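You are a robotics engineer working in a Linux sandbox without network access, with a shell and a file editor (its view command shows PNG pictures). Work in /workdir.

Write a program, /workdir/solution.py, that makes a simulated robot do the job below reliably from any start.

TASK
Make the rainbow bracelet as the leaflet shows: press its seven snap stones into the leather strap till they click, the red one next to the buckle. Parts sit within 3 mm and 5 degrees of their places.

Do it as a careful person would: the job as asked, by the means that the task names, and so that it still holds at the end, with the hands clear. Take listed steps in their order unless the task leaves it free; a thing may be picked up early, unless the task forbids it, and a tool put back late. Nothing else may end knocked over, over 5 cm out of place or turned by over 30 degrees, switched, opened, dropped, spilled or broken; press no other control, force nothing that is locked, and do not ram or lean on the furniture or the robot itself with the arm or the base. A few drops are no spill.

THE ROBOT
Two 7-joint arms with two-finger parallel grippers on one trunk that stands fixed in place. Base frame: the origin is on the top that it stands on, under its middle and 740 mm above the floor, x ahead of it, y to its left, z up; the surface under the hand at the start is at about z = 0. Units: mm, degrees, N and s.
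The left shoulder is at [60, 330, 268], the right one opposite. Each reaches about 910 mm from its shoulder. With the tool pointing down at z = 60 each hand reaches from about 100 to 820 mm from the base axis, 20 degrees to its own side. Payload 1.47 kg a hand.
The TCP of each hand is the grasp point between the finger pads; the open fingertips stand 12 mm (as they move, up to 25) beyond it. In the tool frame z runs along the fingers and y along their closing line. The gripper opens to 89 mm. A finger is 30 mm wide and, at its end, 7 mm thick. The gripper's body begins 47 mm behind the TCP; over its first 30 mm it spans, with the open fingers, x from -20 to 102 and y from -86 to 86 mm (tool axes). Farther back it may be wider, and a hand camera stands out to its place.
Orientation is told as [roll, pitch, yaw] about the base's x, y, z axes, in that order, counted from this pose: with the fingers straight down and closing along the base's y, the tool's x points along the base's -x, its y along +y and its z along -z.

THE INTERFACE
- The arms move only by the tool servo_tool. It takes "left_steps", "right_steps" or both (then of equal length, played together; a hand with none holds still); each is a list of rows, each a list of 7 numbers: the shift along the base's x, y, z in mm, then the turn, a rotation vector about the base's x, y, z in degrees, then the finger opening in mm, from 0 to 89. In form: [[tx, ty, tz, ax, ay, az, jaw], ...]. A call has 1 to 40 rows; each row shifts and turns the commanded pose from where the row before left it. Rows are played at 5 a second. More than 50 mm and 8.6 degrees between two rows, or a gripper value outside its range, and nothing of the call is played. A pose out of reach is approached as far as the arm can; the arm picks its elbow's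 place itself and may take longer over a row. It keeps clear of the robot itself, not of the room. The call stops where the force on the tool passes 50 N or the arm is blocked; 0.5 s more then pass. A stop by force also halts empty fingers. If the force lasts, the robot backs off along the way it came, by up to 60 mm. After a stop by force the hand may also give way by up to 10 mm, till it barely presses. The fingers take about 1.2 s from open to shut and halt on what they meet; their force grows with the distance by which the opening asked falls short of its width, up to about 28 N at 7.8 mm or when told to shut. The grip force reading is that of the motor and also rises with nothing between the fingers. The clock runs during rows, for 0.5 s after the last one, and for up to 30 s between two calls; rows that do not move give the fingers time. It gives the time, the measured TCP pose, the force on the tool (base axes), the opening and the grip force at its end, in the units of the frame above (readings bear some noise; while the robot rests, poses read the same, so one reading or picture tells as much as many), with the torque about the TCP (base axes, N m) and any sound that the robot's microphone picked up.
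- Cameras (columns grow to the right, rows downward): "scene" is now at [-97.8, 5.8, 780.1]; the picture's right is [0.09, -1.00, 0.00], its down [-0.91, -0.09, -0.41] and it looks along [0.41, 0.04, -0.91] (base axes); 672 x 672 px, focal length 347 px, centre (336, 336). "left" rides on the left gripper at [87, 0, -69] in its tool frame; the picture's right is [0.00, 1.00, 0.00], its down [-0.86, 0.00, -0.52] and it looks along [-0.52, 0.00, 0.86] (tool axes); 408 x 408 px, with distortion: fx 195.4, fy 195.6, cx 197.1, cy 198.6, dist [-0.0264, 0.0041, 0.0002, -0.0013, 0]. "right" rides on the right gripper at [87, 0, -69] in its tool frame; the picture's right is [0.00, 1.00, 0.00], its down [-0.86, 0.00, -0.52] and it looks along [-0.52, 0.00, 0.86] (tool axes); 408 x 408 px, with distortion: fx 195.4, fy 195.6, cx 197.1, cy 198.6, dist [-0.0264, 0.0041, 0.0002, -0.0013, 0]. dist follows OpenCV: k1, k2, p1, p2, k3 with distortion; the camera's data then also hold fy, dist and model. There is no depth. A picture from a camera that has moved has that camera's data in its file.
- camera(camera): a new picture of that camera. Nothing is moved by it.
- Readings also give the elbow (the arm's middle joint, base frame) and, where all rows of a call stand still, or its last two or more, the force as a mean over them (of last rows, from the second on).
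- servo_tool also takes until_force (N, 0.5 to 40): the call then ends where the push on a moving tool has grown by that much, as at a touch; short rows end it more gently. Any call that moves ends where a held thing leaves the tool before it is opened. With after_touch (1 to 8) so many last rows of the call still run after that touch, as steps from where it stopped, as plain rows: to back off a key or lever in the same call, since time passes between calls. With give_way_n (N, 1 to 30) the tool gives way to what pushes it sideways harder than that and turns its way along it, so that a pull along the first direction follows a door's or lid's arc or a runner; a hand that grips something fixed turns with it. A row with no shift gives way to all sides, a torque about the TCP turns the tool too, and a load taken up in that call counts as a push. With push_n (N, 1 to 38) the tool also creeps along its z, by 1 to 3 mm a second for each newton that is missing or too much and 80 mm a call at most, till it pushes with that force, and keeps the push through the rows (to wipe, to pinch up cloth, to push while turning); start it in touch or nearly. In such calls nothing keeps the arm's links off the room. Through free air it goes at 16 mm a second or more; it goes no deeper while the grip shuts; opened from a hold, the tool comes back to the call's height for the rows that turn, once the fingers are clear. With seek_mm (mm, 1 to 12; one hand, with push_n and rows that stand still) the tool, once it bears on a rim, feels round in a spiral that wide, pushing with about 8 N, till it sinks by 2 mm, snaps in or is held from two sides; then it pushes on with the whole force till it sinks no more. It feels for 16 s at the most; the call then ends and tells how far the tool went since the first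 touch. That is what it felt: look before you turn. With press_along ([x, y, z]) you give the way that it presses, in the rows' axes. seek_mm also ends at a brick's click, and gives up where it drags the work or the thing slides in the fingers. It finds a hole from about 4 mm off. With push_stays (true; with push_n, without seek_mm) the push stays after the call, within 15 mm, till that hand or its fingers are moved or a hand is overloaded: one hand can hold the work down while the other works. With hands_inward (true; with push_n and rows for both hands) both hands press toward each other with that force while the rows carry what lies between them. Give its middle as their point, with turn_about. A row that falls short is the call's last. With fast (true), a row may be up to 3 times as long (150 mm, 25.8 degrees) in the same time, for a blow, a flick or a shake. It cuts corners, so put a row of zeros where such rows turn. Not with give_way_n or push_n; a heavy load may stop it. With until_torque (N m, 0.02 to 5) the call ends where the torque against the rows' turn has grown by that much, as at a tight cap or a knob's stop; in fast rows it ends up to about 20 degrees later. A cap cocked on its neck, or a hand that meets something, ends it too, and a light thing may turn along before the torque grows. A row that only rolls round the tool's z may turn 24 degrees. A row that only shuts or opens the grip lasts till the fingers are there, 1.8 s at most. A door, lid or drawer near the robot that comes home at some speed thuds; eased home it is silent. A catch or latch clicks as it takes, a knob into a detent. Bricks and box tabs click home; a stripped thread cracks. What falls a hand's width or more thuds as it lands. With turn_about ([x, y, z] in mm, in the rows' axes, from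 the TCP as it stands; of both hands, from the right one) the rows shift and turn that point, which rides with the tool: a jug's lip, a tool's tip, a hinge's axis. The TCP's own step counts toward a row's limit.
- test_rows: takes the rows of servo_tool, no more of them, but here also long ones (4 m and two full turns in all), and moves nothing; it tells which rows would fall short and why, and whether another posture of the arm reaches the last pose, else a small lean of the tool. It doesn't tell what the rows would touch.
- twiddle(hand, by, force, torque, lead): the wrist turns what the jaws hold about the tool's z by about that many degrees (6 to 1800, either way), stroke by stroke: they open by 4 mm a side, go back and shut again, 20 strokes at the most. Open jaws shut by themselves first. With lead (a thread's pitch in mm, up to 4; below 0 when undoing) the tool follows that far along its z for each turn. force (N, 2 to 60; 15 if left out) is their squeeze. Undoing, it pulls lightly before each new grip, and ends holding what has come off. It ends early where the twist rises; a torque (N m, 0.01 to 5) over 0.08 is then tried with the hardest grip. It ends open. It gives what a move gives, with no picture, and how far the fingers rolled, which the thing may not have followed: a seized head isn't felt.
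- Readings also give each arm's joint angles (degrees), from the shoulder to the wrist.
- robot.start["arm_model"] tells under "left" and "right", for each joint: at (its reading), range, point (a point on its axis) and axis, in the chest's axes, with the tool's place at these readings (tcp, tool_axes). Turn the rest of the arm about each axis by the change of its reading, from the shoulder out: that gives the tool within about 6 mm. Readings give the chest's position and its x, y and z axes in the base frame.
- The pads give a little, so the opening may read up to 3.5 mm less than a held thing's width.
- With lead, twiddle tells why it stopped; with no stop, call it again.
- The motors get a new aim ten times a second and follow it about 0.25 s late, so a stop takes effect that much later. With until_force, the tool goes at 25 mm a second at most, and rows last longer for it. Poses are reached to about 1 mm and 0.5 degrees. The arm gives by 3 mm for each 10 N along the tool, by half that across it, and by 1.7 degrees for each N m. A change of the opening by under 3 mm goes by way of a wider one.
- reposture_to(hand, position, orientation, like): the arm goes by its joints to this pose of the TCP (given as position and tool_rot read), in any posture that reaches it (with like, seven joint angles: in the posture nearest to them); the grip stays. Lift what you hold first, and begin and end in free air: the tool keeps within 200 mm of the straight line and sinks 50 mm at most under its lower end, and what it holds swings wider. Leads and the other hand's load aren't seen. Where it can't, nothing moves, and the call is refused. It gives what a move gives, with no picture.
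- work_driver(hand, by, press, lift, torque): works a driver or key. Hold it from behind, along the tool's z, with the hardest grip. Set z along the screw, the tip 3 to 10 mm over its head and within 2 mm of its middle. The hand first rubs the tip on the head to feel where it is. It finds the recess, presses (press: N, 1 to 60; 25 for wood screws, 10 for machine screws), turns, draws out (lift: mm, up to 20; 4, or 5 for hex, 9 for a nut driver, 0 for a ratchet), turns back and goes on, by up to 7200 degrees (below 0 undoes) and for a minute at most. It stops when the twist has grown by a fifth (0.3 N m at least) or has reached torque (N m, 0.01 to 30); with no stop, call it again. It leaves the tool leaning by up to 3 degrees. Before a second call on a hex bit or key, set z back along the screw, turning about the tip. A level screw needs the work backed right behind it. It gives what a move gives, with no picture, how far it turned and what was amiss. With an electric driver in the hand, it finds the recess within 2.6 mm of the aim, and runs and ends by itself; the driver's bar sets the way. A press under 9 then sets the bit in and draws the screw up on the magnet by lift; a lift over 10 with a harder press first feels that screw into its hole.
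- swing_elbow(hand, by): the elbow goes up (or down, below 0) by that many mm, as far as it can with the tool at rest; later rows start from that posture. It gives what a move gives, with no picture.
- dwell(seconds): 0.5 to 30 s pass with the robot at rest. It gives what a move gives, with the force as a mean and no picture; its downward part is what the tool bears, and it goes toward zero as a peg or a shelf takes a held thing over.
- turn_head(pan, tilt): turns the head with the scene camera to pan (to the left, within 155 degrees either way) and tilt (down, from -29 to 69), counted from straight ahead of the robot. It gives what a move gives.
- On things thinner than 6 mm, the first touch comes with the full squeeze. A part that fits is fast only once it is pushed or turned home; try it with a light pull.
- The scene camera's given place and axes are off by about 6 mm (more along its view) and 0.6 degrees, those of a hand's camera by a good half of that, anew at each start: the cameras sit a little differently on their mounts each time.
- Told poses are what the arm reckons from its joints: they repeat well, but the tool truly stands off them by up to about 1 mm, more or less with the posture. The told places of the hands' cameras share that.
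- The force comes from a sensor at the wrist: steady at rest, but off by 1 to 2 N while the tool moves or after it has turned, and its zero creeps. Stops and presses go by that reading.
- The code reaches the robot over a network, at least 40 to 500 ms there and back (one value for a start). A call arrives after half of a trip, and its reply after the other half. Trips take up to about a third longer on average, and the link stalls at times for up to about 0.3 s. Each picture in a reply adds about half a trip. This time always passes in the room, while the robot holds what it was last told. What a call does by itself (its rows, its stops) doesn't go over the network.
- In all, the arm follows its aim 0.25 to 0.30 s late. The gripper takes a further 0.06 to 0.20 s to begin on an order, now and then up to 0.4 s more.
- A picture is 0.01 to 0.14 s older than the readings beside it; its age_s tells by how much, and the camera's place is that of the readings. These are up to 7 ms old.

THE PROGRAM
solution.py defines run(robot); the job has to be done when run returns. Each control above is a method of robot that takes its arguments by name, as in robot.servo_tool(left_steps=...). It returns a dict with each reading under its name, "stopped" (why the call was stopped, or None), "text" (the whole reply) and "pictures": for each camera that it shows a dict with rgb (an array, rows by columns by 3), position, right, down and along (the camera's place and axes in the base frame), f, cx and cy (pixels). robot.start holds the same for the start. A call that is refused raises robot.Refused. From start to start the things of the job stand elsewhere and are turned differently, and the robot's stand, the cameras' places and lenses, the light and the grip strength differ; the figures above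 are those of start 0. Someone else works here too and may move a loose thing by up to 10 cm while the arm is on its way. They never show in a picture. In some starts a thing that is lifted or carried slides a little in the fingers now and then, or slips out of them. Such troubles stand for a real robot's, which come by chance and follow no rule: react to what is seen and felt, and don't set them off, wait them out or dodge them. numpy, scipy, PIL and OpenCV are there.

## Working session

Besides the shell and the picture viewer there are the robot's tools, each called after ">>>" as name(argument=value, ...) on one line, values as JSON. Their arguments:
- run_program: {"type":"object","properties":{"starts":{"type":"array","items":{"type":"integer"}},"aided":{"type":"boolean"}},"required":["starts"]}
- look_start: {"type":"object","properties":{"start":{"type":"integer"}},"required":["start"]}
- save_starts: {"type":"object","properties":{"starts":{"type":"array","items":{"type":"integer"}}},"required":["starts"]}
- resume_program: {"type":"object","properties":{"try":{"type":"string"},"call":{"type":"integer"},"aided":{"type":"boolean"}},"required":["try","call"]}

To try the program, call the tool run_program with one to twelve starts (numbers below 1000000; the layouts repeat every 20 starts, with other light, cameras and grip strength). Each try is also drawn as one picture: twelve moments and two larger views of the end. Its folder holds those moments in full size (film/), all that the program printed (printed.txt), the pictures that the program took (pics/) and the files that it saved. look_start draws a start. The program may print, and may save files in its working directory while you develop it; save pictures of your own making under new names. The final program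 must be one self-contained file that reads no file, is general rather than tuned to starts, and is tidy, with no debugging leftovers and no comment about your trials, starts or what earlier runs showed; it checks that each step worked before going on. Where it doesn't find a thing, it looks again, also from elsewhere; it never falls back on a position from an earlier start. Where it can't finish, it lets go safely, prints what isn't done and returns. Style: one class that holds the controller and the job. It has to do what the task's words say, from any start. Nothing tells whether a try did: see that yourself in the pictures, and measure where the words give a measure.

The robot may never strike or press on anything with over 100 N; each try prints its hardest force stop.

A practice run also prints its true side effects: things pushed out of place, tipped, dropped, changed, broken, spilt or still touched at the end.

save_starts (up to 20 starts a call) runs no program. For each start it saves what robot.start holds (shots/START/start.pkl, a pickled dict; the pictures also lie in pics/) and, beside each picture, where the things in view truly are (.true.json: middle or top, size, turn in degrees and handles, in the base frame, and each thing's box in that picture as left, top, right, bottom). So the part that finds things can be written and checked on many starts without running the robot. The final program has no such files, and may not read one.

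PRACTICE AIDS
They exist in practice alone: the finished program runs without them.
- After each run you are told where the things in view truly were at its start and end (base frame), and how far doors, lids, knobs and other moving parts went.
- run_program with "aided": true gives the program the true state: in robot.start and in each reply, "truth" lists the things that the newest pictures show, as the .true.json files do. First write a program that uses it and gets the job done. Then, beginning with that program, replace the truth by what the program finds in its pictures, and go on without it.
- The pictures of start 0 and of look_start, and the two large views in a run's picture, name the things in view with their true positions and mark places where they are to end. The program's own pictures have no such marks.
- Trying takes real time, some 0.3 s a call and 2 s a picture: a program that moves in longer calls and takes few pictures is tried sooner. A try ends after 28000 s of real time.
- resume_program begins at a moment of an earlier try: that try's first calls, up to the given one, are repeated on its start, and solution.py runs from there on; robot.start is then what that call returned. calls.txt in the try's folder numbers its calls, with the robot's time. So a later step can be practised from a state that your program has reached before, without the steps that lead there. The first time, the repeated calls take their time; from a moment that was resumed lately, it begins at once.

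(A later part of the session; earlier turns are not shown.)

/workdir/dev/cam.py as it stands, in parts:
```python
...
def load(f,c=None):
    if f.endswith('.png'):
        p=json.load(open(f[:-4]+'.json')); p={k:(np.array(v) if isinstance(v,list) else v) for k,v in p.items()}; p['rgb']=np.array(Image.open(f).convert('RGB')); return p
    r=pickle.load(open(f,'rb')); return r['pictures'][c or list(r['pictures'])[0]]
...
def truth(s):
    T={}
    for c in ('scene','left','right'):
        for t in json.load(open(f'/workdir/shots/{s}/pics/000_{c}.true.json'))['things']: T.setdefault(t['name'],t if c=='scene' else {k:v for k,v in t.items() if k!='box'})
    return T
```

View /workdir/pics/a.png

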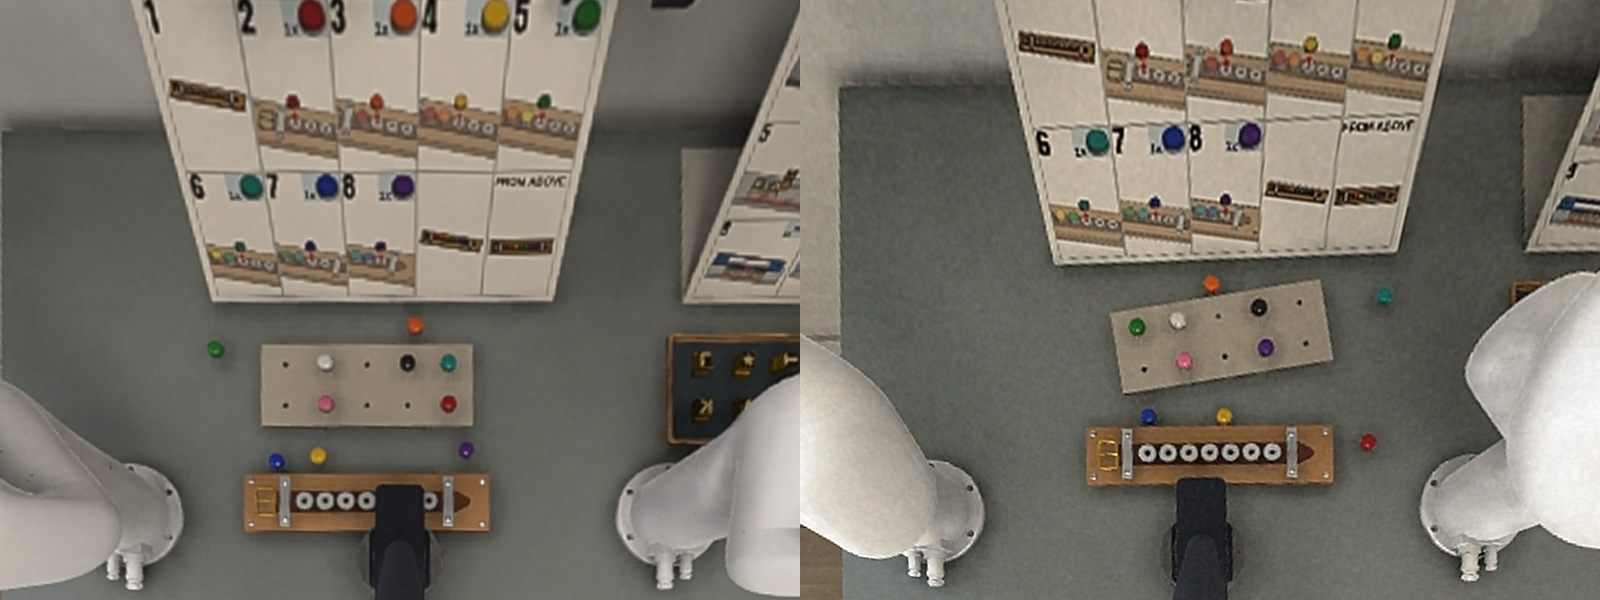

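```bash
mkdir -p /workdir/src; cd /workdir/src; cat > a_head.py <<'EOF'
"""Makes the rainbow bracelet: presses seven snap stones into the sockets of the strap.

Units are mm, degrees and N, in the base frame. A tool pose is [x, y, z, tilt about x,
tilt about y, yaw]; a flat frame is [x, y, heading]. A stone is given by its crown (the
middle of the circle where dome and rim meet) and its axis (from the stud to the dome).
"""
import itertools
import re
from types import SimpleNamespace as Record

import cv2
import numpy as np
from scipy import ndimage
from scipy.optimize import least_squares
from scipy.spatial.transform import Rotation

# The leaflet's order from the buckle on. Hue, its tolerance, saturation and brightness
# hold for a picture that is balanced on the table's colour.
RAINBOW = {
    "red": (1, 8, 0.76, 1.15),
    "orange": (18, 7, 0.80, 1.55),
    "yellow": (47, 9, 0.78, 1.7),
    "green": (121, 25, 0.58, 0.9),
    "teal": (177, 22, 0.62, 0.9),
    "blue": (230, 17, 0.70, 1.1),
    "purple": (270, 21, 0.58, 0.9),
}

# Sizes of the kit's parts.
STONE_RADIUS, RIM_HEIGHT = 10.0, 6.0
STUD_RADIUS, STUD_LENGTH = 2.7, 4.0
DOME_RADIUS, DOME_HEIGHT = 9.5, 6.0
SOCKET_RADIUS, HOLE_RADIUS, SOCKET_PITCH, SOCKET_TOP = 10.2, 3.5, 25.0, 21.7
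BOARD_HALF, BOARD_TOP, STRAP_TOP = (35.0, 150.0), 14.0, 17.0
PAD_HALF, PAD_TOP = (50.0, 130.0), 8.0
LEAFLET_HALF, LEAFLET_TOP, LEAFLET_SLANT = 210.0, 265.0, 0.66

# The robot.
SHOULDERS = {"left": np.array([60.0, 330.0, 268.0]), "right": np.array([60.0, -330.0, 268.0])}
TOOL_DOWN = np.diag([-1.0, 1.0, -1.0])
UP = np.array([0.0, 0.0, 1.0])
TIP = 25.1  # from the TCP to the fingertips at small openings
JAW_WIDE, JAW_PICK, JAW_RELEASE, JAW_SHUT = 89.0, 28.0, 25.0, 0.0
CLEAR_ROWS = 232  # rows of a hand's picture that the fingers never cover


class BraceletMaker:
    """Finds the kit, plans grips and routes, and snaps the stones in one by one."""

    def __init__(self, robot):
        self.robot = robot
        self.state = dict(robot.start)
        self.jaw = dict.fromkeys(SHOULDERS, JAW_WIDE)
        self.mounts = {camera: np.zeros(6) for camera in ("scene", *SHOULDERS)}
        self.table_colour = {}
        self.board = None  # its y axis points to the buckle once the hands have seen it
        self.pad = None
        self.leaflets = []
        self.loose = []  # places of everything of a stone's size that lies about
        self.seated = []
        self.sounds = []

EOF
cat > b_geom.py <<'EOF'
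    # ---------------------------------------------------------------- geometry

    @staticmethod
    def _turn(vector):
        return Rotation.from_rotvec(vector, degrees=True).as_matrix()

    @staticmethod
    def _unit(vectors):
        return vectors / np.linalg.norm(vectors, axis=-1, keepdims=True)

    @staticmethod
    def _wrap(angle):
        return (angle + 180) % 360 - 180

    @staticmethod
    def _circle(count):
        angles = np.linspace(0, 2 * np.pi, count, endpoint=False)
        return np.c_[np.cos(angles), np.sin(angles)]

    @staticmethod
    def _grid(half_x, half_y, step):
        spans = [np.arange(-half, half + step / 2, step) for half in (half_x, half_y)]
        return np.stack(np.meshgrid(*spans, indexing="ij"), -1)

    def _placed(self, frame, points, z):
        """Points of a flat frame as points of the base frame at height z."""
        flat = np.asarray(points, float) @ self._turn(frame[2] * UP)[:, :2].T
        return flat + [frame[0], frame[1], z]

    def _sockets(self, board):
        """The sockets' top middles, from the buckle on."""
        along = SOCKET_PITCH * (len(RAINBOW) // 2 - np.arange(len(RAINBOW)))
        return self._placed(board, np.c_[0 * along, along], SOCKET_TOP)

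    def _tilt_to(self, axis):
        """The level rotation vector that turns the vertical into this axis."""
        level = np.cross(UP, axis) + [1e-12, 0, 0]
        return self._unit(level) * np.degrees(np.arctan2(np.linalg.norm(level), axis[2]))

    @staticmethod
    def _dome_extent(cosine):
        """How far the dome reaches from the crown in a direction at this cosine to the axis."""
        return np.sqrt(DOME_RADIUS ** 2 * np.maximum(1 - cosine ** 2, 0)
                       + (DOME_HEIGHT * np.maximum(cosine, 0)) ** 2)

    def _crown_height(self, axis):
        """The crown's height over the lowest point of a stone with this axis."""
        sine = np.hypot(axis[0], axis[1])
        return max((RIM_HEIGHT + STUD_LENGTH) * axis[2] + STUD_RADIUS * sine,
                   max(RIM_HEIGHT * axis[2], 0) + STONE_RADIUS * sine,
                   self._dome_extent(-axis[2]))

EOF
cat > c_cam.py <<'EOF'
    # ---------------------------------------------------------------- cameras

    def _look(self, camera):
        """A new picture, balanced so that the table is a light grey-green."""
        shot = self.robot.camera(camera=camera)["pictures"][camera]
        view = Record(
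            camera=camera, rgb=shot["rgb"].astype(np.float32),
            position=np.array(shot["position"], float),
            axes=np.array([shot["right"], shot["down"], shot["along"]], float),
            lens=np.array([[shot["f"], 0, shot["cx"]],
                           [0, shot.get("fy", shot["f"]), shot["cy"]], [0, 0, 1.0]]),
            dist=np.array(shot.get("dist", np.zeros(5)), float))
        if camera not in self.table_colour:
            points = self._placed((150, 0, 0), self._grid(220, 280, 8), 0).reshape(-1, 3)
            for thing in self._obstacles():
                points = points[self._distance(thing, points) > 12]
            points = points[self._in_view(view, points)]
            self.table_colour[camera] = np.median(self._sample(view, view.rgb, points), axis=0)
        view.rgb *= np.float32([0.96, 1, 0.96]) / self.table_colour[camera]
        return view

    def _stand(self, view, mount=None):
        """The camera's place and axes, corrected for how it sits on its mount."""
        mount = self.mounts[view.camera] if mount is None else mount
        return view.position + mount[:3] @ view.axes, self._turn(mount[3:]) @ view.axes

    def _project(self, view, points, mount=None):
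        position, axes = self._stand(view, mount)
        local = (points - position) @ axes.T
        x, y = np.moveaxis(np.clip(local[..., :2] / np.maximum(local[..., 2:], 1), -3, 3), -1, 0)
        k1, k2, p1, p2, k3 = view.dist
        r = x * x + y * y
        gain = 1 + r * (k1 + r * (k2 + r * k3))
        bent = np.stack([x * gain + 2 * p1 * x * y + p2 * (r + 2 * x * x),
                         y * gain + 2 * p2 * x * y + p1 * (r + 2 * y * y)], -1)
        return bent * view.lens.diagonal()[:2] + view.lens[:2, 2]

    def _rays(self, view, pixels):
        flat = cv2.undistortPoints(np.reshape(pixels, (-1, 1, 2)).astype(float), view.lens, view.dist)
        return self._unit(np.c_[flat[:, 0], np.ones(len(flat))] @ self._stand(view)[1])

    def _on_level(self, view, pixels, z):
        position, rays = self._stand(view)[0], self._rays(view, pixels)
        return position + rays * (z - position[2]) / np.minimum(rays[:, 2:], -1e-3)

    def _in_view(self, view, points):
        rows, columns = view.rgb.shape[:2]
        pixels = self._project(view, points)
        limits = [columns - 2, rows - 2 if view.camera == "scene" else CLEAR_ROWS]
        return ((pixels > 1) & (pixels < limits)).all(-1)

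    def _sample(self, view, image, points):
        """What an image of this view holds at a list or a grid of points."""
        pixels = self._project(view, points).astype(np.float32)
        values = cv2.remap(image, pixels.reshape(len(pixels), -1, 2), None, cv2.INTER_CUBIC,
                           borderMode=cv2.BORDER_REPLICATE)
        return values.reshape(pixels.shape[:-1] + image.shape[2:])

    @staticmethod
    def _hsv(rgb):
        red, green, blue = np.moveaxis(rgb, -1, 0)
        hue = np.degrees(np.arctan2(0.866 * (green - blue), red - (green + blue) / 2))
        value = rgb.max(-1)
        return hue, (value - rgb.min(-1)) / (value + 0.02), value

EOF
cat > d_find.py <<'EOF'
    # ---------------------------------------------------------------- finding the kit

    def _match(self, view, image, outline, z, around, half, step, turns, count=1):
        """Best places, as (score, frame), of a flat outline at height z near a frame.

        The outline is rows of a point and the direction in which the image gets brighter.
        """
        cells = self._grid(*half, step)
        points = self._placed(around, cells, z)
        plan = np.log(np.maximum(self._sample(view, image, points), 0) + 0.1)
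        slopes = np.array([ndimage.gaussian_filter(plan, 1.0, order) for order in ((1, 0), (0, 1))])
        slopes *= self._in_view(view, points) / (np.hypot(*slopes) + 0.03)
        size = int(np.hypot(*outline[:, :2].T).max() / step) + 2
        scores, headings = np.full(plan.shape, -1.0), np.zeros(plan.shape)
        for turn in turns:
            rotation = self._turn(turn * UP)[:2, :2]
            places = np.round(outline[:, :2] @ rotation.T / step).astype(int) + size
            score = 0
            for slope, weights in zip(slopes, rotation @ outline[:, 2:].T):
                kernel = np.zeros((2 * size + 1,) * 2, np.float32)
                np.add.at(kernel, tuple(places.T), weights / len(outline))
                score = score + cv2.filter2D(slope, -1, kernel, borderType=cv2.BORDER_CONSTANT)
            headings[score > scores] = around[2] + turn
            scores = np.maximum(scores, score)
        found = []
        for _ in range(count):
            best = np.unravel_index(scores.argmax(), scores.shape)
            found.append((scores[best], np.r_[points[best][:2], headings[best]]))
            scores[np.linalg.norm(cells - cells[best], axis=-1) < 1.6 * size * step] = -1
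        return found

    def _socket_outline(self):
        ring = self._circle(24)
        rows = [np.c_[middle[:2] + radius * ring, sign * ring]
                for middle in self._sockets((0, 0, 0))
                for radius, sign in ((SOCKET_RADIUS, -1), (HOLE_RADIUS, 1))]
        return np.vstack(rows)

    @staticmethod
    def _box_outline(half_x, half_y):
        rows = [(sign * half_x, y, -sign, 0) for sign in (-1, 1) for y in np.arange(1 - half_y, half_y, 2)]
        rows += [(x, sign * half_y, 0, -sign) for sign in (-1, 1) for x in np.arange(1 - half_x, half_x, 2)]
        return np.array(rows, float)

    def _find_box(self, view, image, half, top):
        """A flat box of known size that is brighter than the table in this image, or None."""
        outline = self._box_outline(*half)
        frame = self._match(view, image, outline, top, (320, 0, 0), (340, 520), 4, range(-90, 90, 3))[0][1]
        score, frame = self._match(view, image, outline, top, frame, np.add(half, 16), 1,
                                   np.arange(-3, 3.1, 0.5))[0]
        return frame if score > 0.2 else None

    def _find_board(self, view):
        """The wooden board by its outline, then exactly by its sockets; or None."""
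        wood = np.maximum(view.rgb[..., 0] - view.rgb[..., 2], 0.25)
        frame = self._find_box(view, wood, BOARD_HALF, BOARD_TOP)
        return None if frame is None else self._find_sockets(view, frame, 10)

    def _find_sockets(self, view, near, slack):
        score, frame = self._match(view, view.rgb.min(-1), self._socket_outline(), SOCKET_TOP, near,
                                   (12 + slack, 87 + slack), 1, range(-4, 5))[0]
        return frame if score > 0.3 else None

    def _socket_pixels(self, view, board):
        """The exact middles of the sockets that show cleanly, as (number, pixel)."""
        ring, radii = self._circle(48), np.arange(-3, 3.01, 0.1) + SOCKET_RADIUS
        found = []
        for number, middle in enumerate(self._sockets(board)):
            points = self._placed((*middle[:2], 0), ring[:, None] * radii[:, None], SOCKET_TOP)
            profiles = self._sample(view, view.rgb.min(-1), points)
            edge = ring * radii[ndimage.gaussian_filter1d(profiles, 3, order=1).argmin(1), None]
            fit = least_squares(lambda q: np.hypot(*(edge - q[:2]).T) - q[2], [0, 0, SOCKET_RADIUS],
                                loss="cauchy", f_scale=0.25)
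            if self._in_view(view, points[:, 40]).all() and np.percentile(abs(fit.fun), 70) < 0.3:
                found.append((number, self._project(view, middle + [*fit.x[:2], 0])))
        return found

    def _buckle_lead(self, view, board):
        """How much more brass shows at the board's +y end than at its -y end."""
        shares = []
        for end in (122, -122):
            points = self._placed(board, self._grid(20, 15, 0.5) + [0, end], STRAP_TOP)
            hue, saturation, _ = self._hsv(self._sample(view, view.rgb, points))
            shares.append(np.mean((abs(hue - 48) < 11) & (saturation > 0.5) & self._in_view(view, points)))
        return shares[0] - shares[1]

    def _find_leaflets(self, view):
        """Frames at the middle of each leaflet's foot: a bright edge that ends on both sides."""
        outline = [(0, y, 1 if abs(y) < LEAFLET_HALF else -1, 0) for y in np.arange(-249, 250, 2)]
        outline += [(x, side * LEAFLET_HALF, 0, -side) for side in (-1, 1) for x in range(2, 12)]
        found = self._match(view, view.rgb[..., 2].copy(), np.array(outline, float), 2, (450, -150, 0),
                            (250, 800), 2, np.arange(-12, 12.1, 0.75), count=4)
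        leaflets = []
        for score, frame in found:
            paper, table = (np.median(self._sample(view, view.rgb, self._placed(
                frame, self._grid(8, 180, 4) + [ahead, 0], 0))) for ahead in (22, -30))
            if score > 0.3 and paper > 1.25 * max(table, 0.9) and table > 0.6:
                leaflets.append(frame)
        return leaflets

    def _behind_leaflet(self, view, point):
        sight = np.linspace(point, self._stand(view)[0], 100)
        sight = sight[sight[:, 2] < LEAFLET_TOP]
        return any(self._distance(self._leaflet_block(frame), sight).min() < 0 for frame in self.leaflets)

    def _find_lumps(self, view):
        """Places of all spots of a stone's size that stand out from the table or the pad."""
        points = self._placed((300, 0, 0), self._grid(320, 560, 2), 14)
        plan = np.clip(100 * self._sample(view, view.rgb, points), 0, 255).astype(np.uint8)
        ground = cv2.medianBlur(plan, 25)
        odd = (cv2.absdiff(plan, ground) / (ground + 10.0)).max(-1) > 0.17
        odd = ndimage.binary_opening(ndimage.binary_fill_holes(odd), np.hypot(*self._grid(2, 2, 1).T) < 2.5)
        _, _, stats, middles = cv2.connectedComponentsWithStats(odd.astype(np.uint8))
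        places = [points[round(row), round(column)]
                  for (column, row), box in zip(middles[1:], stats[1:]) if box[4] > 35 and max(box[2:4]) < 17]
        board = self._block(self.board, BOARD_HALF, BOARD_TOP)
        return [place for place in places
                if self._distance(board, place) > 0 and not self._behind_leaflet(view, place)]

    # ---------------------------------------------------------------- finding stones

    def _find_domes(self, view, colour, height=13.0):
        """Round spots of this colour and of a dome's size, the likeliest first."""
        own_hue, tolerance, own_saturation, own_value = RAINBOW[colour]
        hue, saturation, value = self._hsv(cv2.GaussianBlur(view.rgb, (0, 0), 0.6))
        mask = ((abs(self._wrap(hue - own_hue)) < tolerance) & (saturation > own_saturation - 0.24)
                & (value > own_value * (0.55 if view.camera == "scene" else 0.3)))
        position, axes = self._stand(view)
        domes = []
        for contour in cv2.findContours(mask.astype(np.uint8), cv2.RETR_LIST, cv2.CHAIN_APPROX_NONE)[0]:
            if len(contour) < 8:
                continue
            hull = cv2.convexHull(contour)
            inside = cv2.fillConvexPoly(np.zeros(mask.shape, np.uint8), hull, 1) > 0
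            pixels = np.argwhere(inside)[:, ::-1]
            place = self._on_level(view, pixels.mean(0), height)[0]
            spread = np.linalg.eigvalsh(np.cov(self._rays(view, pixels).T))[1:]
            narrow, wide = 2 * np.sqrt(abs(spread)) * np.linalg.norm(place - position) / DOME_RADIUS
            filled = mask[inside].mean()
            if 0.6 < wide < 1.45 and narrow > 0.38 and filled > 0.6 and not self._behind_leaflet(view, place):
                doubt = (abs(wide - 1) + 0.5 * abs(narrow - 0.9) + 1 - filled
                         + 2 * max(own_saturation - np.median(saturation[inside]), 0)
                         + abs(np.median(self._wrap(hue[inside] - own_hue))) / tolerance / 2
                         + max(1 - np.median(value[inside]) / own_value, 0))
                domes.append(Record(place=place, pixel=pixels.mean(0), hull=hull[:, 0], doubt=doubt))
        return sorted(domes, key=lambda dome: dome.doubt)

    def _tint(self, view, colour):
        """An image that is bright where the picture has this colour."""
        hue, saturation, value = self._hsv(view.rgb)
        off = np.radians(hue - RAINBOW[colour][0])
        return saturation * value * np.maximum(np.cos(off) - abs(np.sin(off)), 0)

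    def _silhouette(self, view, colour, dome):
        """The planes through the camera that touch the dome, as its place and their normals."""
        ring = self._circle(48)
        extents = ((dome.hull - dome.pixel) @ ring.T).max(0) + 0.3
        rough = (extents / np.maximum(ring @ ring.T, 1e-3)).min(1)
        radii = rough[:, None] + np.arange(-2.5, 2.51, 0.1)
        pixels = dome.pixel + ring[:, None] * radii[..., None]
        profiles = ndimage.map_coordinates(self._tint(view, colour), [pixels[..., 1], pixels[..., 0]])
        falls = ndimage.gaussian_filter(profiles, (0.7, 4), (0, 1), mode=("wrap", "nearest"))
        rays = self._rays(view, pixels[np.arange(len(ring)), falls.argmin(1)])
        middle = self._unit(rays.mean(0))
        sideways = ring @ np.linalg.svd(middle[None])[2][1:]
        slopes = (rays @ sideways.T / (rays @ middle)[:, None]).max(0)
        return self._stand(view)[0], self._unit(sideways - slopes[:, None] * middle)

    def _fit_stone(self, silhouettes, near):
        """The stone that explains silhouettes from several sides, with its misfit in mm."""
        def solve(shape, starts):
            def misfit(q):
                crown, axis = shape(q)
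                gaps = [normals @ (crown - camera) + self._dome_extent(normals @ axis) + q[5]
                        for camera, normals in silhouettes]
                return np.r_[np.concatenate(gaps), q[5], 1e-4 * q[2:5]]
            fit = min((least_squares(misfit, start, loss="soft_l1", f_scale=0.2) for start in starts),
                      key=lambda result: result.cost)
            crown, axis = shape(fit.x)
            return Record(crown=crown, axis=axis, misfit=np.sqrt(np.mean(fit.fun ** 2))), fit.x

        def axis_of(q):
            return self._turn([q[3], q[4], 0]) @ UP

        free, values = solve(lambda q: (q[:3], axis_of(q)),
                             [np.r_[near, 30 * way, 0] for way in self._circle(4)])
        upright = free.axis[2] > np.cos(np.radians(14))
        levels = np.array([0, PAD_TOP, BOARD_TOP, STRAP_TOP, SOCKET_TOP] + upright * [PAD_TOP - STUD_LENGTH])
        foot = free.crown[2] - self._crown_height(free.axis)
        level = levels[abs(levels - foot).argmin()]

        def resting(q):
            axis = UP if upright else axis_of(q)
            return np.r_[q[:2], level + self._crown_height(axis)], axis

        rested = solve(resting, [values])[0]
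        return rested if abs(level - foot) < 2.1 and rested.misfit < free.misfit + 0.25 else free

EOF
cat > e_world.py <<'EOF'
    # ---------------------------------------------------------------- room for the gripper

    def _block(self, frame, half, top, offset=(0, 0), radius=0.0, slant=0.0):
        """An obstacle: an upright or slanting prism over a rectangle grown by a radius."""
        return Record(middle=self._placed(frame, offset, 0), axes=self._turn(frame[2] * UP),
                      half=half, top=top, radius=radius, slant=slant)

    def _leaflet_block(self, frame):
        return self._block(frame, (90, LEAFLET_HALF), LEAFLET_TOP, (90, 0), 3, LEAFLET_SLANT)

    def _post(self, place, radius, top):
        return self._block((place[0], place[1], 0), (0, 0), top, radius=radius)

    @staticmethod
    def _distance(block, points):
        """The level distance of points from an obstacle, below zero inside it."""
        local = (points - block.middle) @ block.axes
        x = abs(local[..., 0] - block.slant * local[..., 2]) - block.half[0]
        y = abs(local[..., 1]) - block.half[1]
        return np.hypot(np.maximum(x, 0), np.maximum(y, 0)) + np.minimum(np.maximum(x, y), 0) - block.radius

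    def _obstacles(self):
        """Everything known to stand on the table."""
        things = [self._post((0, 0), 45, 70)] + [self._post(place, 62, 268) for place in SHOULDERS.values()]
        things += [self._leaflet_block(frame) for frame in self.leaflets]
        things += [self._post(place, STONE_RADIUS + 2, place[2] + 8) for place in self.loose]
        if self.pad is not None:
            things.append(self._block(self.pad, PAD_HALF, PAD_TOP))
        if self.board is not None:
            things += [self._block(self.board, BOARD_HALF, BOARD_TOP),
                       self._block(self.board, (12.5, 125), STRAP_TOP),
                       self._block(self.board, (18, 15), 20, (0, 122))]
            things += [self._block(self.board, (30, 6), 21, (0, end)) for end in (-97.5, 97.5)]
            for colour, socket in zip(RAINBOW, self._sockets(self.board)):
                filled = (RIM_HEIGHT + DOME_HEIGHT) * (colour in self.seated)
                things.append(self._post(socket, STONE_RADIUS, SOCKET_TOP + filled))
        return things

EOF
cat > /workdir/dev/off.py <<'EOF'
import sys,glob,types,time
sys.path.insert(0,'/workdir/dev')
from cam import *
src=''.join(open(f).read() for f in sorted(glob.glob('/workdir/src/[a-y]_*.py')))
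open('/workdir/dev/sol.py','w').write(src)
import sol
from sol import *
np.set_printoptions(suppress=True,precision=2,linewidth=200)
class Fake:
    def __init__(s,start): s.start=start; s.next=None
    def camera(s,camera): return {'pictures':{camera:s.next if s.next is not None else s.start['pictures'][camera]}}
def maker(s):
    return BraceletMaker(Fake(pickle.load(open(f'/workdir/shots/{s}/start.pkl','rb'))))
def view(m,p,c):
    m.robot.next=p; v=m._look(c); m.robot.next=None; return v
EOF
cd /workdir/dev; cat > t.py <<'EOF'
from off import *
for s in range(60):
    t0=time.time()
    m=maker(s); T=truth(s%20); v=m._look('scene')
    sc=[]; om=m._match
    def mm(*a,**k):
        r=om(*a,**k); sc.append(np.array([x[0] for x in r])); return r
    m._match=mm
    m.board=m._find_board(v); m.pad=m._find_box(v,v.rgb[...,0].copy(),PAD_HALF,PAD_TOP); m.leaflets=m._find_leaflets(v)
    D={c:m._find_domes(v,c) for c in RAINBOW}
    e={c:D[c][0].place[:2]-T[c+' snap stone']['centre'][:2] for c in D if D[c]}
    sh=np.median(list(e.values()),0)
    pad=T['snap display pad']; lf=T['leaflet']
    L=m._find_lumps(v); tr=np.array([t['centre'][:2] for n,t in T.items() if 'stone' in n])
    d=np.linalg.norm(np.array(L)[:,None,:2]-sh-tr,axis=2)
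    print(s,(m.board-[*sh,0]).round(),'pad',None if m.pad is None else (m.pad-[*sh,0]-[*pad['centre'][:2],pad['yaw']+90]).round(),'lf',*[(l-[*sh,0]-[lf['centre'][0]-96,lf['centre'][1],lf['yaw']+90]).round() for l in m.leaflets],np.concatenate(sc)[[1,2,4,5,6,7]],
      [c for c in D if c not in e or np.linalg.norm(e[c]-sh)>9],[(c,round(float(D[c][1].doubt-D[c][0].doubt),1)) for c in D if len(D[c])>1],(d.min(0)<9).sum(),(d.min(1)>9).sum())
print(time.time()-t0)
EOF
python3 t.py | sed -E 's/ +/ /g; s/\. / /g; s/\.\]/]/g; s/\[ /[/g'
```

```text
0 [176 90 0] pad [2 1 0] lf [2 1 0] [2 -605 -1] [0.78 0.91 0.84 0.76 0.75 0.37] [] [('yellow', 0.7)] 4 6
1 [177 140 0] pad [1 0 0] lf [2 1 0] [4 -595 0] [0.72 0.83 0.79 0.8 0.78 0.3 ] [] [('purple', 1.3)] 4 6
2 [276 89 0] pad [2 1 0] lf [4 -599 0] [2 3 0] [0.74 0.84 0.77 0.76 0.75 0.23] [] [('yellow', 0.6)] 5 14
3 [76 40 0] pad [2 0 0] lf [3 6 0] [1 -582 0] [233 420 2] [0.69 0.63 0.8 0.75 0.74 0.34] [] [('blue', 1.0)] 7 16
4 [226 89 0] pad [-1 0 0] lf [-2 1 0] [-2 -593 0] [0.68 0.83 0.75 0.77 0.75 0.26] [] [('yellow', 0.5)] 9 17
5 [227 40 -1] pad [1 0 -0] lf [-0 -3 -0] [-4 -577 -1] [0.71 0.8 0.76 0.76 0.73 0.3 ] [] [('yellow', 0.8)] 9 13
6 [177 38 0] pad [1 0 0] lf [2 0 0] [4 -596 0] [0.73 0.91 0.81 0.78 0.58 0.27] [] [] 7 15
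7 [123 38 0] pad [1 1 1] lf [4 10 1] [8 -640 2] [0.69 0.92 0.75 0.75 0.73 0.35] [] [('red', 0.5)] 8 9
8 [225 40 0] pad [2 -0 0] lf [3 -4 0] [7 -530 -2] [0.7 0.83 0.76 0.76 0.73 0.31] [] [('yellow', 0.7)] 8 22
9 [174 141 0] pad [1 1 0] lf [3 -4 0] [-1 -582 1] [0.76 0.89 0.81 0.76 0.62 0.25] [] [('yellow', 0.5), ('green', 0.8), ('teal', 1.0)] 6 15
10 [174 39 0] pad [-0 1 1] lf [1 -1 0] [245 417 2] [0.72 0.83 0.76 0.74 0.5 0.37] [] [] 6 21
11 [125 -60 -0] pad [0 -1 -0] lf [0 0 -0] [250 388 4] [0.7 0.92 0.82 0.79 0.54 0.47] [] [] 6 14
12 [123 -11 0] pad [0 1 0] lf [3 -8 1] [249 430 -0] [0.7 0.92 0.77 0.77 0.53 0.32] [] [] 7 9
13 [127 91 0] pad [1 0 0] lf [-0 1 0] [-2 -595 0] [0.6 0.88 0.79 0.76 0.63 0.26] [] [] 7 13
14 [225 90 0] pad [1 -1 0] lf [2 1 0] [2 -605 0] [0.74 0.87 0.84 0.8 0.78 0.28] [] [('yellow', 0.6)] 5 8
15 [225 41 -0] pad [2 1 0] lf [12 -583 -3] [2 -1 -0] [0.72 0.76 0.73 0.75 0.72 0.25] [] [('yellow', 0.6)] 7 16
16 [225 41 0] pad [1 1 0] lf [2 2 0] [14 -686 -1] [0.76 0.86 0.77 0.74 0.7 0.29] [] [('yellow', 0.5)] 8 17
17 [126 92 -0] pad [1 1 -0] lf [1 -1 -1] [-9 -547 -2] [243 385 -0] [0.65 0.87 0.78 0.76 0.75 0.35] [] [] 7 8
18 [175 41 -0] pad [1 0 -0] lf [-5 -644 -3] [3 -2 -0] [0.76 0.89 0.77 0.75 0.73 0.38] [] [] 7 10
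19 [226 139 0] pad [2 0 0] lf [4 -599 0] [2 -3 0] [0.74 0.88 0.79 0.77 0.75 0.28] ['blue'] [] 4 19
20 [177 91 0] pad [0 1 0] lf [0 1 0] [-2 -595 -1] [0.64 0.86 0.73 0.79 0.77 0.38] [] [('yellow', 0.4)] 4 10
21 [175 139 0] pad [1 -0 0] lf [1 2 0] [5 -598 0] [0.72 0.86 0.77 0.77 0.74 0.37] [] [('yellow', 0.6)] 5 14
22 [276 91 -0] pad [1 -0 -0] lf [1 -0 -1] [-7 -596 -1] [0.71 0.81 0.78 0.75 0.67 0.23] [] [('yellow', 0.6)] 6 17
23 [75 40 0] pad [2 0 0] lf [6 -593 0] [4 -5 1] [0.68 0.59 0.77 0.74 0.73 0.33] [] [] 6 8
24 [224 89 0] pad [2 0 0] lf [4 6 1] [8 -608 0] [0.75 0.86 0.73 0.74 0.73 0.24] [] [('yellow', 0.8)] 7 15
25 [227 39 0] pad [1 1 0] lf [2 -0 0] [4 -576 -0] [0.72 0.86 0.79 0.76 0.72 0.29] [] [('yellow', 0.8), ('blue', 1.4)] 8 12
26 [176 41 -0] pad [2 0 -0] lf [3 -1 0] [-1 -609 -1] [219 385 -2] [0.71 0.89 0.8 0.79 0.75 0.34] [] [('yellow', 0.7)] 7 8
27 [124 39 0] pad [-1 -0 1] lf [0 4 1] [6 -636 3] [0.71 0.93 0.79 0.76 0.74 0.33] [] [('yellow', 0.7)] 8 6
28 [226 40 0] pad [2 0 0] lf [4 -5 0] [4 -527 -2] [0.77 0.88 0.78 0.75 0.71 0.29] [] [('yellow', 0.8)] 7 15
29 [176 141 -1] pad [0 1 0] lf [-1 3 1] [-3 -577 0] [0.65 0.75 0.73 0.76 0.73 0.39] ['purple'] [('yellow', 0.5)] 8 21
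30 [178 41 -1] pad [1 -1 -0] lf [-2 -4 -0] [248 366 -1] [-142 -718 -12] [0.64 0.86 0.75 0.78 0.56 0.42] [] [] 5 15
31 [123 -61 0] pad [1 0 0] lf [4 -5 0] [258 385 5] [0.67 0.85 0.67 0.73 0.42 0.3 ] [] [('yellow', 0.7)] 7 14
32 [124 -10 0] pad [0 1 0] lf [1 -2 1] [235 362 -2] [0.67 0.91 0.82 0.75 0.51 0.31] [] [('yellow', 0.8)] 7 12
33 [127 92 -0] pad [-0 -0 -0] lf [-0 -0 -1] [-8 -598 -1] [0.61 0.87 0.77 0.76 0.75 0.28] [] [] 6 12
34 [225 91 0] pad [2 1 0] lf [5 -4 1] [9 -606 0] [0.77 0.86 0.79 0.73 0.73 0.26] [] [('yellow', 1.0), ('blue', 1.5)] 8 11
35 [224 41 0] pad [2 -0 0] lf [3 3 -0] [23 -587 -2] [0.76 0.88 0.78 0.73 0.72 0.31] [] [('yellow', 0.7), ('blue', 1.3)] 4 11
36 [223 40 0] pad [2 1 -0] lf [10 -693 -2] [6 -5 -1] [0.74 0.82 0.72 0.73 0.71 0.26] [] [('yellow', 0.7)] 8 17
37 [126 89 0] pad [1 1 0] lf [1 1 0] [5 -547 -1] [231 419 2] [0.67 0.89 0.8 0.76 0.76 0.34] [] [('yellow', 0.9)] 5 8
38 [174 41 -0] pad [1 0 -0] lf [2 -2 -1] [-6 -638 -3] [0.78 0.9 0.78 0.73 0.56 0.27] [] [] 6 10
39 [225 140 0] pad [1 1 0] lf [3 2 0] [1 -600 0] [0.77 0.9 0.8 0.75 0.68 0.2 ] ['blue'] [] 4 11
40 [174 91 -0] pad [1 -0 0] lf [3 -5 0] [-1 -607 -1] [0.74 0.87 0.74 0.75 0.72 0.34] [] [('yellow', 0.6), ('blue', 1.3)] 4 14
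41 [176 138 0] pad [1 -1 0] lf [2 2 0] [4 -592 0] [250 428 -1] [0.67 0.89 0.78 0.8 0.77 0.49] [] [('yellow', 0.9), ('blue', 1.5)] 4 8
42 [275 90 -0] pad [2 0 -0] lf [-2 -605 -1] [2 -1 0] [0.72 0.8 0.74 0.75 0.74 0.23] [] [('yellow', 0.6)] 7 14
43 [74 38 1] pad [-0 1 1] lf [3 -4 2] [11 -584 1] [0.66 0.55 0.77 0.72 0.71 0.33] [] [('blue', 1.1)] 6 9
44 [226 90 0] pad [2 1 0] lf [3 2 0] [1 -600 0] [0.77 0.9 0.82 0.77 0.72 0.25] [] [('yellow', 0.7)] 7 6
45 [227 40 0] pad [2 -1 0] lf [2 -2 0] [-2 -582 -2] [0.75 0.87 0.82 0.78 0.76 0.28] [] [('yellow', 0.7)] 7 16
46 [176 40 0] pad [1 0 0] lf [1 0 0] [3 -602 0] [-143 544 2] [0.74 0.83 0.75 0.75 0.73 0.31] [] [('yellow', 0.5)] 8 13
47 [125 39 0] pad [2 -1 0] lf [4 -645 2] [4 -1 0] [0.71 0.93 0.81 0.75 0.75 0.35] [] [('yellow', 0.9)] 9 8
48 [226 40 0] pad [3 0 0] lf [3 -5 0] [5 -531 -2] [0.73 0.86 0.78 0.77 0.72 0.34] [] [('yellow', 0.6), ('blue', 1.3)] 8 20
49 [176 140 0] pad [1 1 0] lf [1 4 0] [-1 -576 1] [0.75 0.9 0.82 0.78 0.72 0.27] [] [] 6 11
50 [174 40 0] pad [1 -0 0] lf [2 -4 0] [248 402 2] [0.75 0.88 0.8 0.76 0.54 0.39] [] [('blue', 1.2)] 5 13
51 [126 -60 0] pad [0 0 0] lf [0 4 -0] [-10 -588 -8] [0.64 0.88 0.8 0.79 0.5 0.43] [] [('yellow', 0.5)] 6 11
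52 [127 -10 0] pad [-0 -0 -0] lf [-0 -2 0] [226 428 3] [0.58 0.9 0.78 0.77 0.46 0.32] [] [('yellow', 0.8)] 7 12
53 [125 90 -0] pad [1 -1 -0] lf [1 0 0] [-1 -602 0] [0.7 0.93 0.84 0.76 0.64 0.32] [] [] 7 11
54 [226 91 -0] pad [3 -1 0] lf [4 -1 0] [-0 -609 -1] [0.76 0.87 0.81 0.74 0.73 0.22] [] [('yellow', 0.9), ('blue', 1.3)] 7 12
55 [225 41 -0] pad [1 -0 0] lf [2 -3 -0] [14 -585 -2] [0.75 0.85 0.78 0.74 0.49 0.31] [] [] 5 17
56 [224 41 0] pad [2 0 0] lf [5 -6 -0] [11 -688 -1] [0.74 0.82 0.72 0.72 0.69 0.28] [] [('yellow', 0.7)] 8 17
57 [124 90 1] pad [1 1 0] lf [4 -6 -0] [2 -550 -1] [0.65 0.81 0.72 0.73 0.71 0.34] [] [('yellow', 0.9)] 8 15
58 [175 40 0] pad [2 -0 0] lf [3 -642 -2] [3 -2 0] [0.72 0.87 0.77 0.77 0.76 0.33] [] [] 7 16
59 [225 141 -0] pad [1 1 -0] lf [2 1 0] [-2 -607 -1] [0.75 0.85 0.77 0.77 0.75 0.3 ] ['blue'] [('yellow', 0.6)] 3 19
1.710902452468872
```

```bash
cd /workdir/dev; cat > t.py <<'EOF'
from off import *
ims=[]
for s in (0,29,19):
    m=maker(s); v=m._look('scene')
    points = m._placed((300, 0, 0), m._grid(240, 480, 2), 14)
    plan = np.clip(100 * m._sample(v, v.rgb, points), 0, 255).astype(np.uint8)
    ground = cv2.medianBlur(plan, 25)
    odd = (cv2.absdiff(plan, ground) / (ground + 10.0)).max(-1)
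    ims.append(np.vstack([plan[::-1,::-1],np.dstack([np.clip(odd*500,0,255).astype(np.uint8)[::-1,::-1]]*3)]))
Image.fromarray(np.hstack(ims)).save('../pics/a.png')
m=maker(0); v=m._look('scene'); m.board=np.array([175,90,0.]); m.pad=np.array([320,90,0.])
m.mounts['left']=np.array([3.02,1.5+3.5*.518,.3-3.5*.855,.316,.258,-.04])
d='/workdir/runs/004_start0/'
V={n:view(m,load(d+n+'.pkl'),'left') for n in 'a1 a2 a3 a4 g1 g2 g3 b1 b2 b3 j60'.split()}
obs=[(V[n],k,px) for n in ('a1','a2','a3','a4') for k,px in m._socket_pixels(V[n],m._find_sockets(V[n],m.board,10))]
def res(q): return np.r_[np.concatenate([m._project(v,m._sockets(q[6:])[k],q[:6])-px for v,k,px in obs])/.3,q[:3]/3,q[3:6]/.4]
f=least_squares(res,np.r_[np.zeros(6),m.board]); print(len(obs),f.x,f.fun.std()*.3); m.mounts['left']=f.x[:6]
T=truth(0)
for c in ('yellow','purple','green','blue'):
    X=np.array(T[c+' snap stone']['centre']); S={}
    for n,v in V.items():
        D=[x for x in m._find_domes(v,c) if np.linalg.norm(x.place[:2]-X[:2])<15]
        if D: S[n]=m._silhouette(v,c,D[0])
    print(c,X,list(S))
    for r,h in ((9.5,6),(9.3,6),(9.3,5),(9.3,7)):
        sol.DOME_RADIUS,sol.DOME_HEIGHT=r,h
        def mis(q):
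            a=m._turn([q[3],q[4],0])@UP
            return np.concatenate([N@(q[:3]-C)+m._dome_extent(N@a)+q[5] for C,N in S.values()])
        f=least_squares(mis,np.r_[X,0,0,0.],loss='soft_l1',f_scale=.2); print('  ',r,h,f.x,f.fun.std().round(3))
    sol.DOME_RADIUS,sol.DOME_HEIGHT=9.5,6
    for a,b in list(itertools.combinations(S,2))[:6]:
        r=m._fit_stone([S[a],S[b]],X); print('     ',a,b,r.crown,m._tilt_to(r.axis),round(r.misfit,2))
EOF
python3 t.py
```

```text
17 [  3.07   0.4    2.89   0.05   0.28  -0.07 174.49  90.52  -0.14] 0.13768556227806558
yellow [243.  92.   8.] ['a1', 'a2', 'a3', 'a4']
   9.5 6 [242.56  92.4   10.18  -2.02  -8.86   0.21] 0.268
   9.3 6 [242.57  92.4   10.15  -1.99  -8.51   0.41] 0.262
   9.3 5 [242.53  92.39  10.34  -2.03  -9.32   0.43] 0.276
   9.3 7 [242.61  92.4    9.93  -2.21  -7.47   0.38] 0.251Traceback (most recent call last):
  File "/workdir/dev/t.py", line 33, in <module>
    r=m._fit_stone([S[a],S[b]],X); print('     ',a,b,r.crown,m._tilt_to(r.axis),round(r.misfit,2))
  File "/workdir/dev/sol.py", line 367, in _fit_stone
    levels = np.array([0, PAD_TOP, BOARD_TOP, STRAP_TOP, SOCKET_TOP] + upright * [PAD_TOP - STUD_LENGTH])
                                                                       ~~~~~~~~^~~~~~~~~~~~~~~~~~~~~~~~~
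TypeError: can't multiply sequence by non-int of type 'numpy.bool'
```

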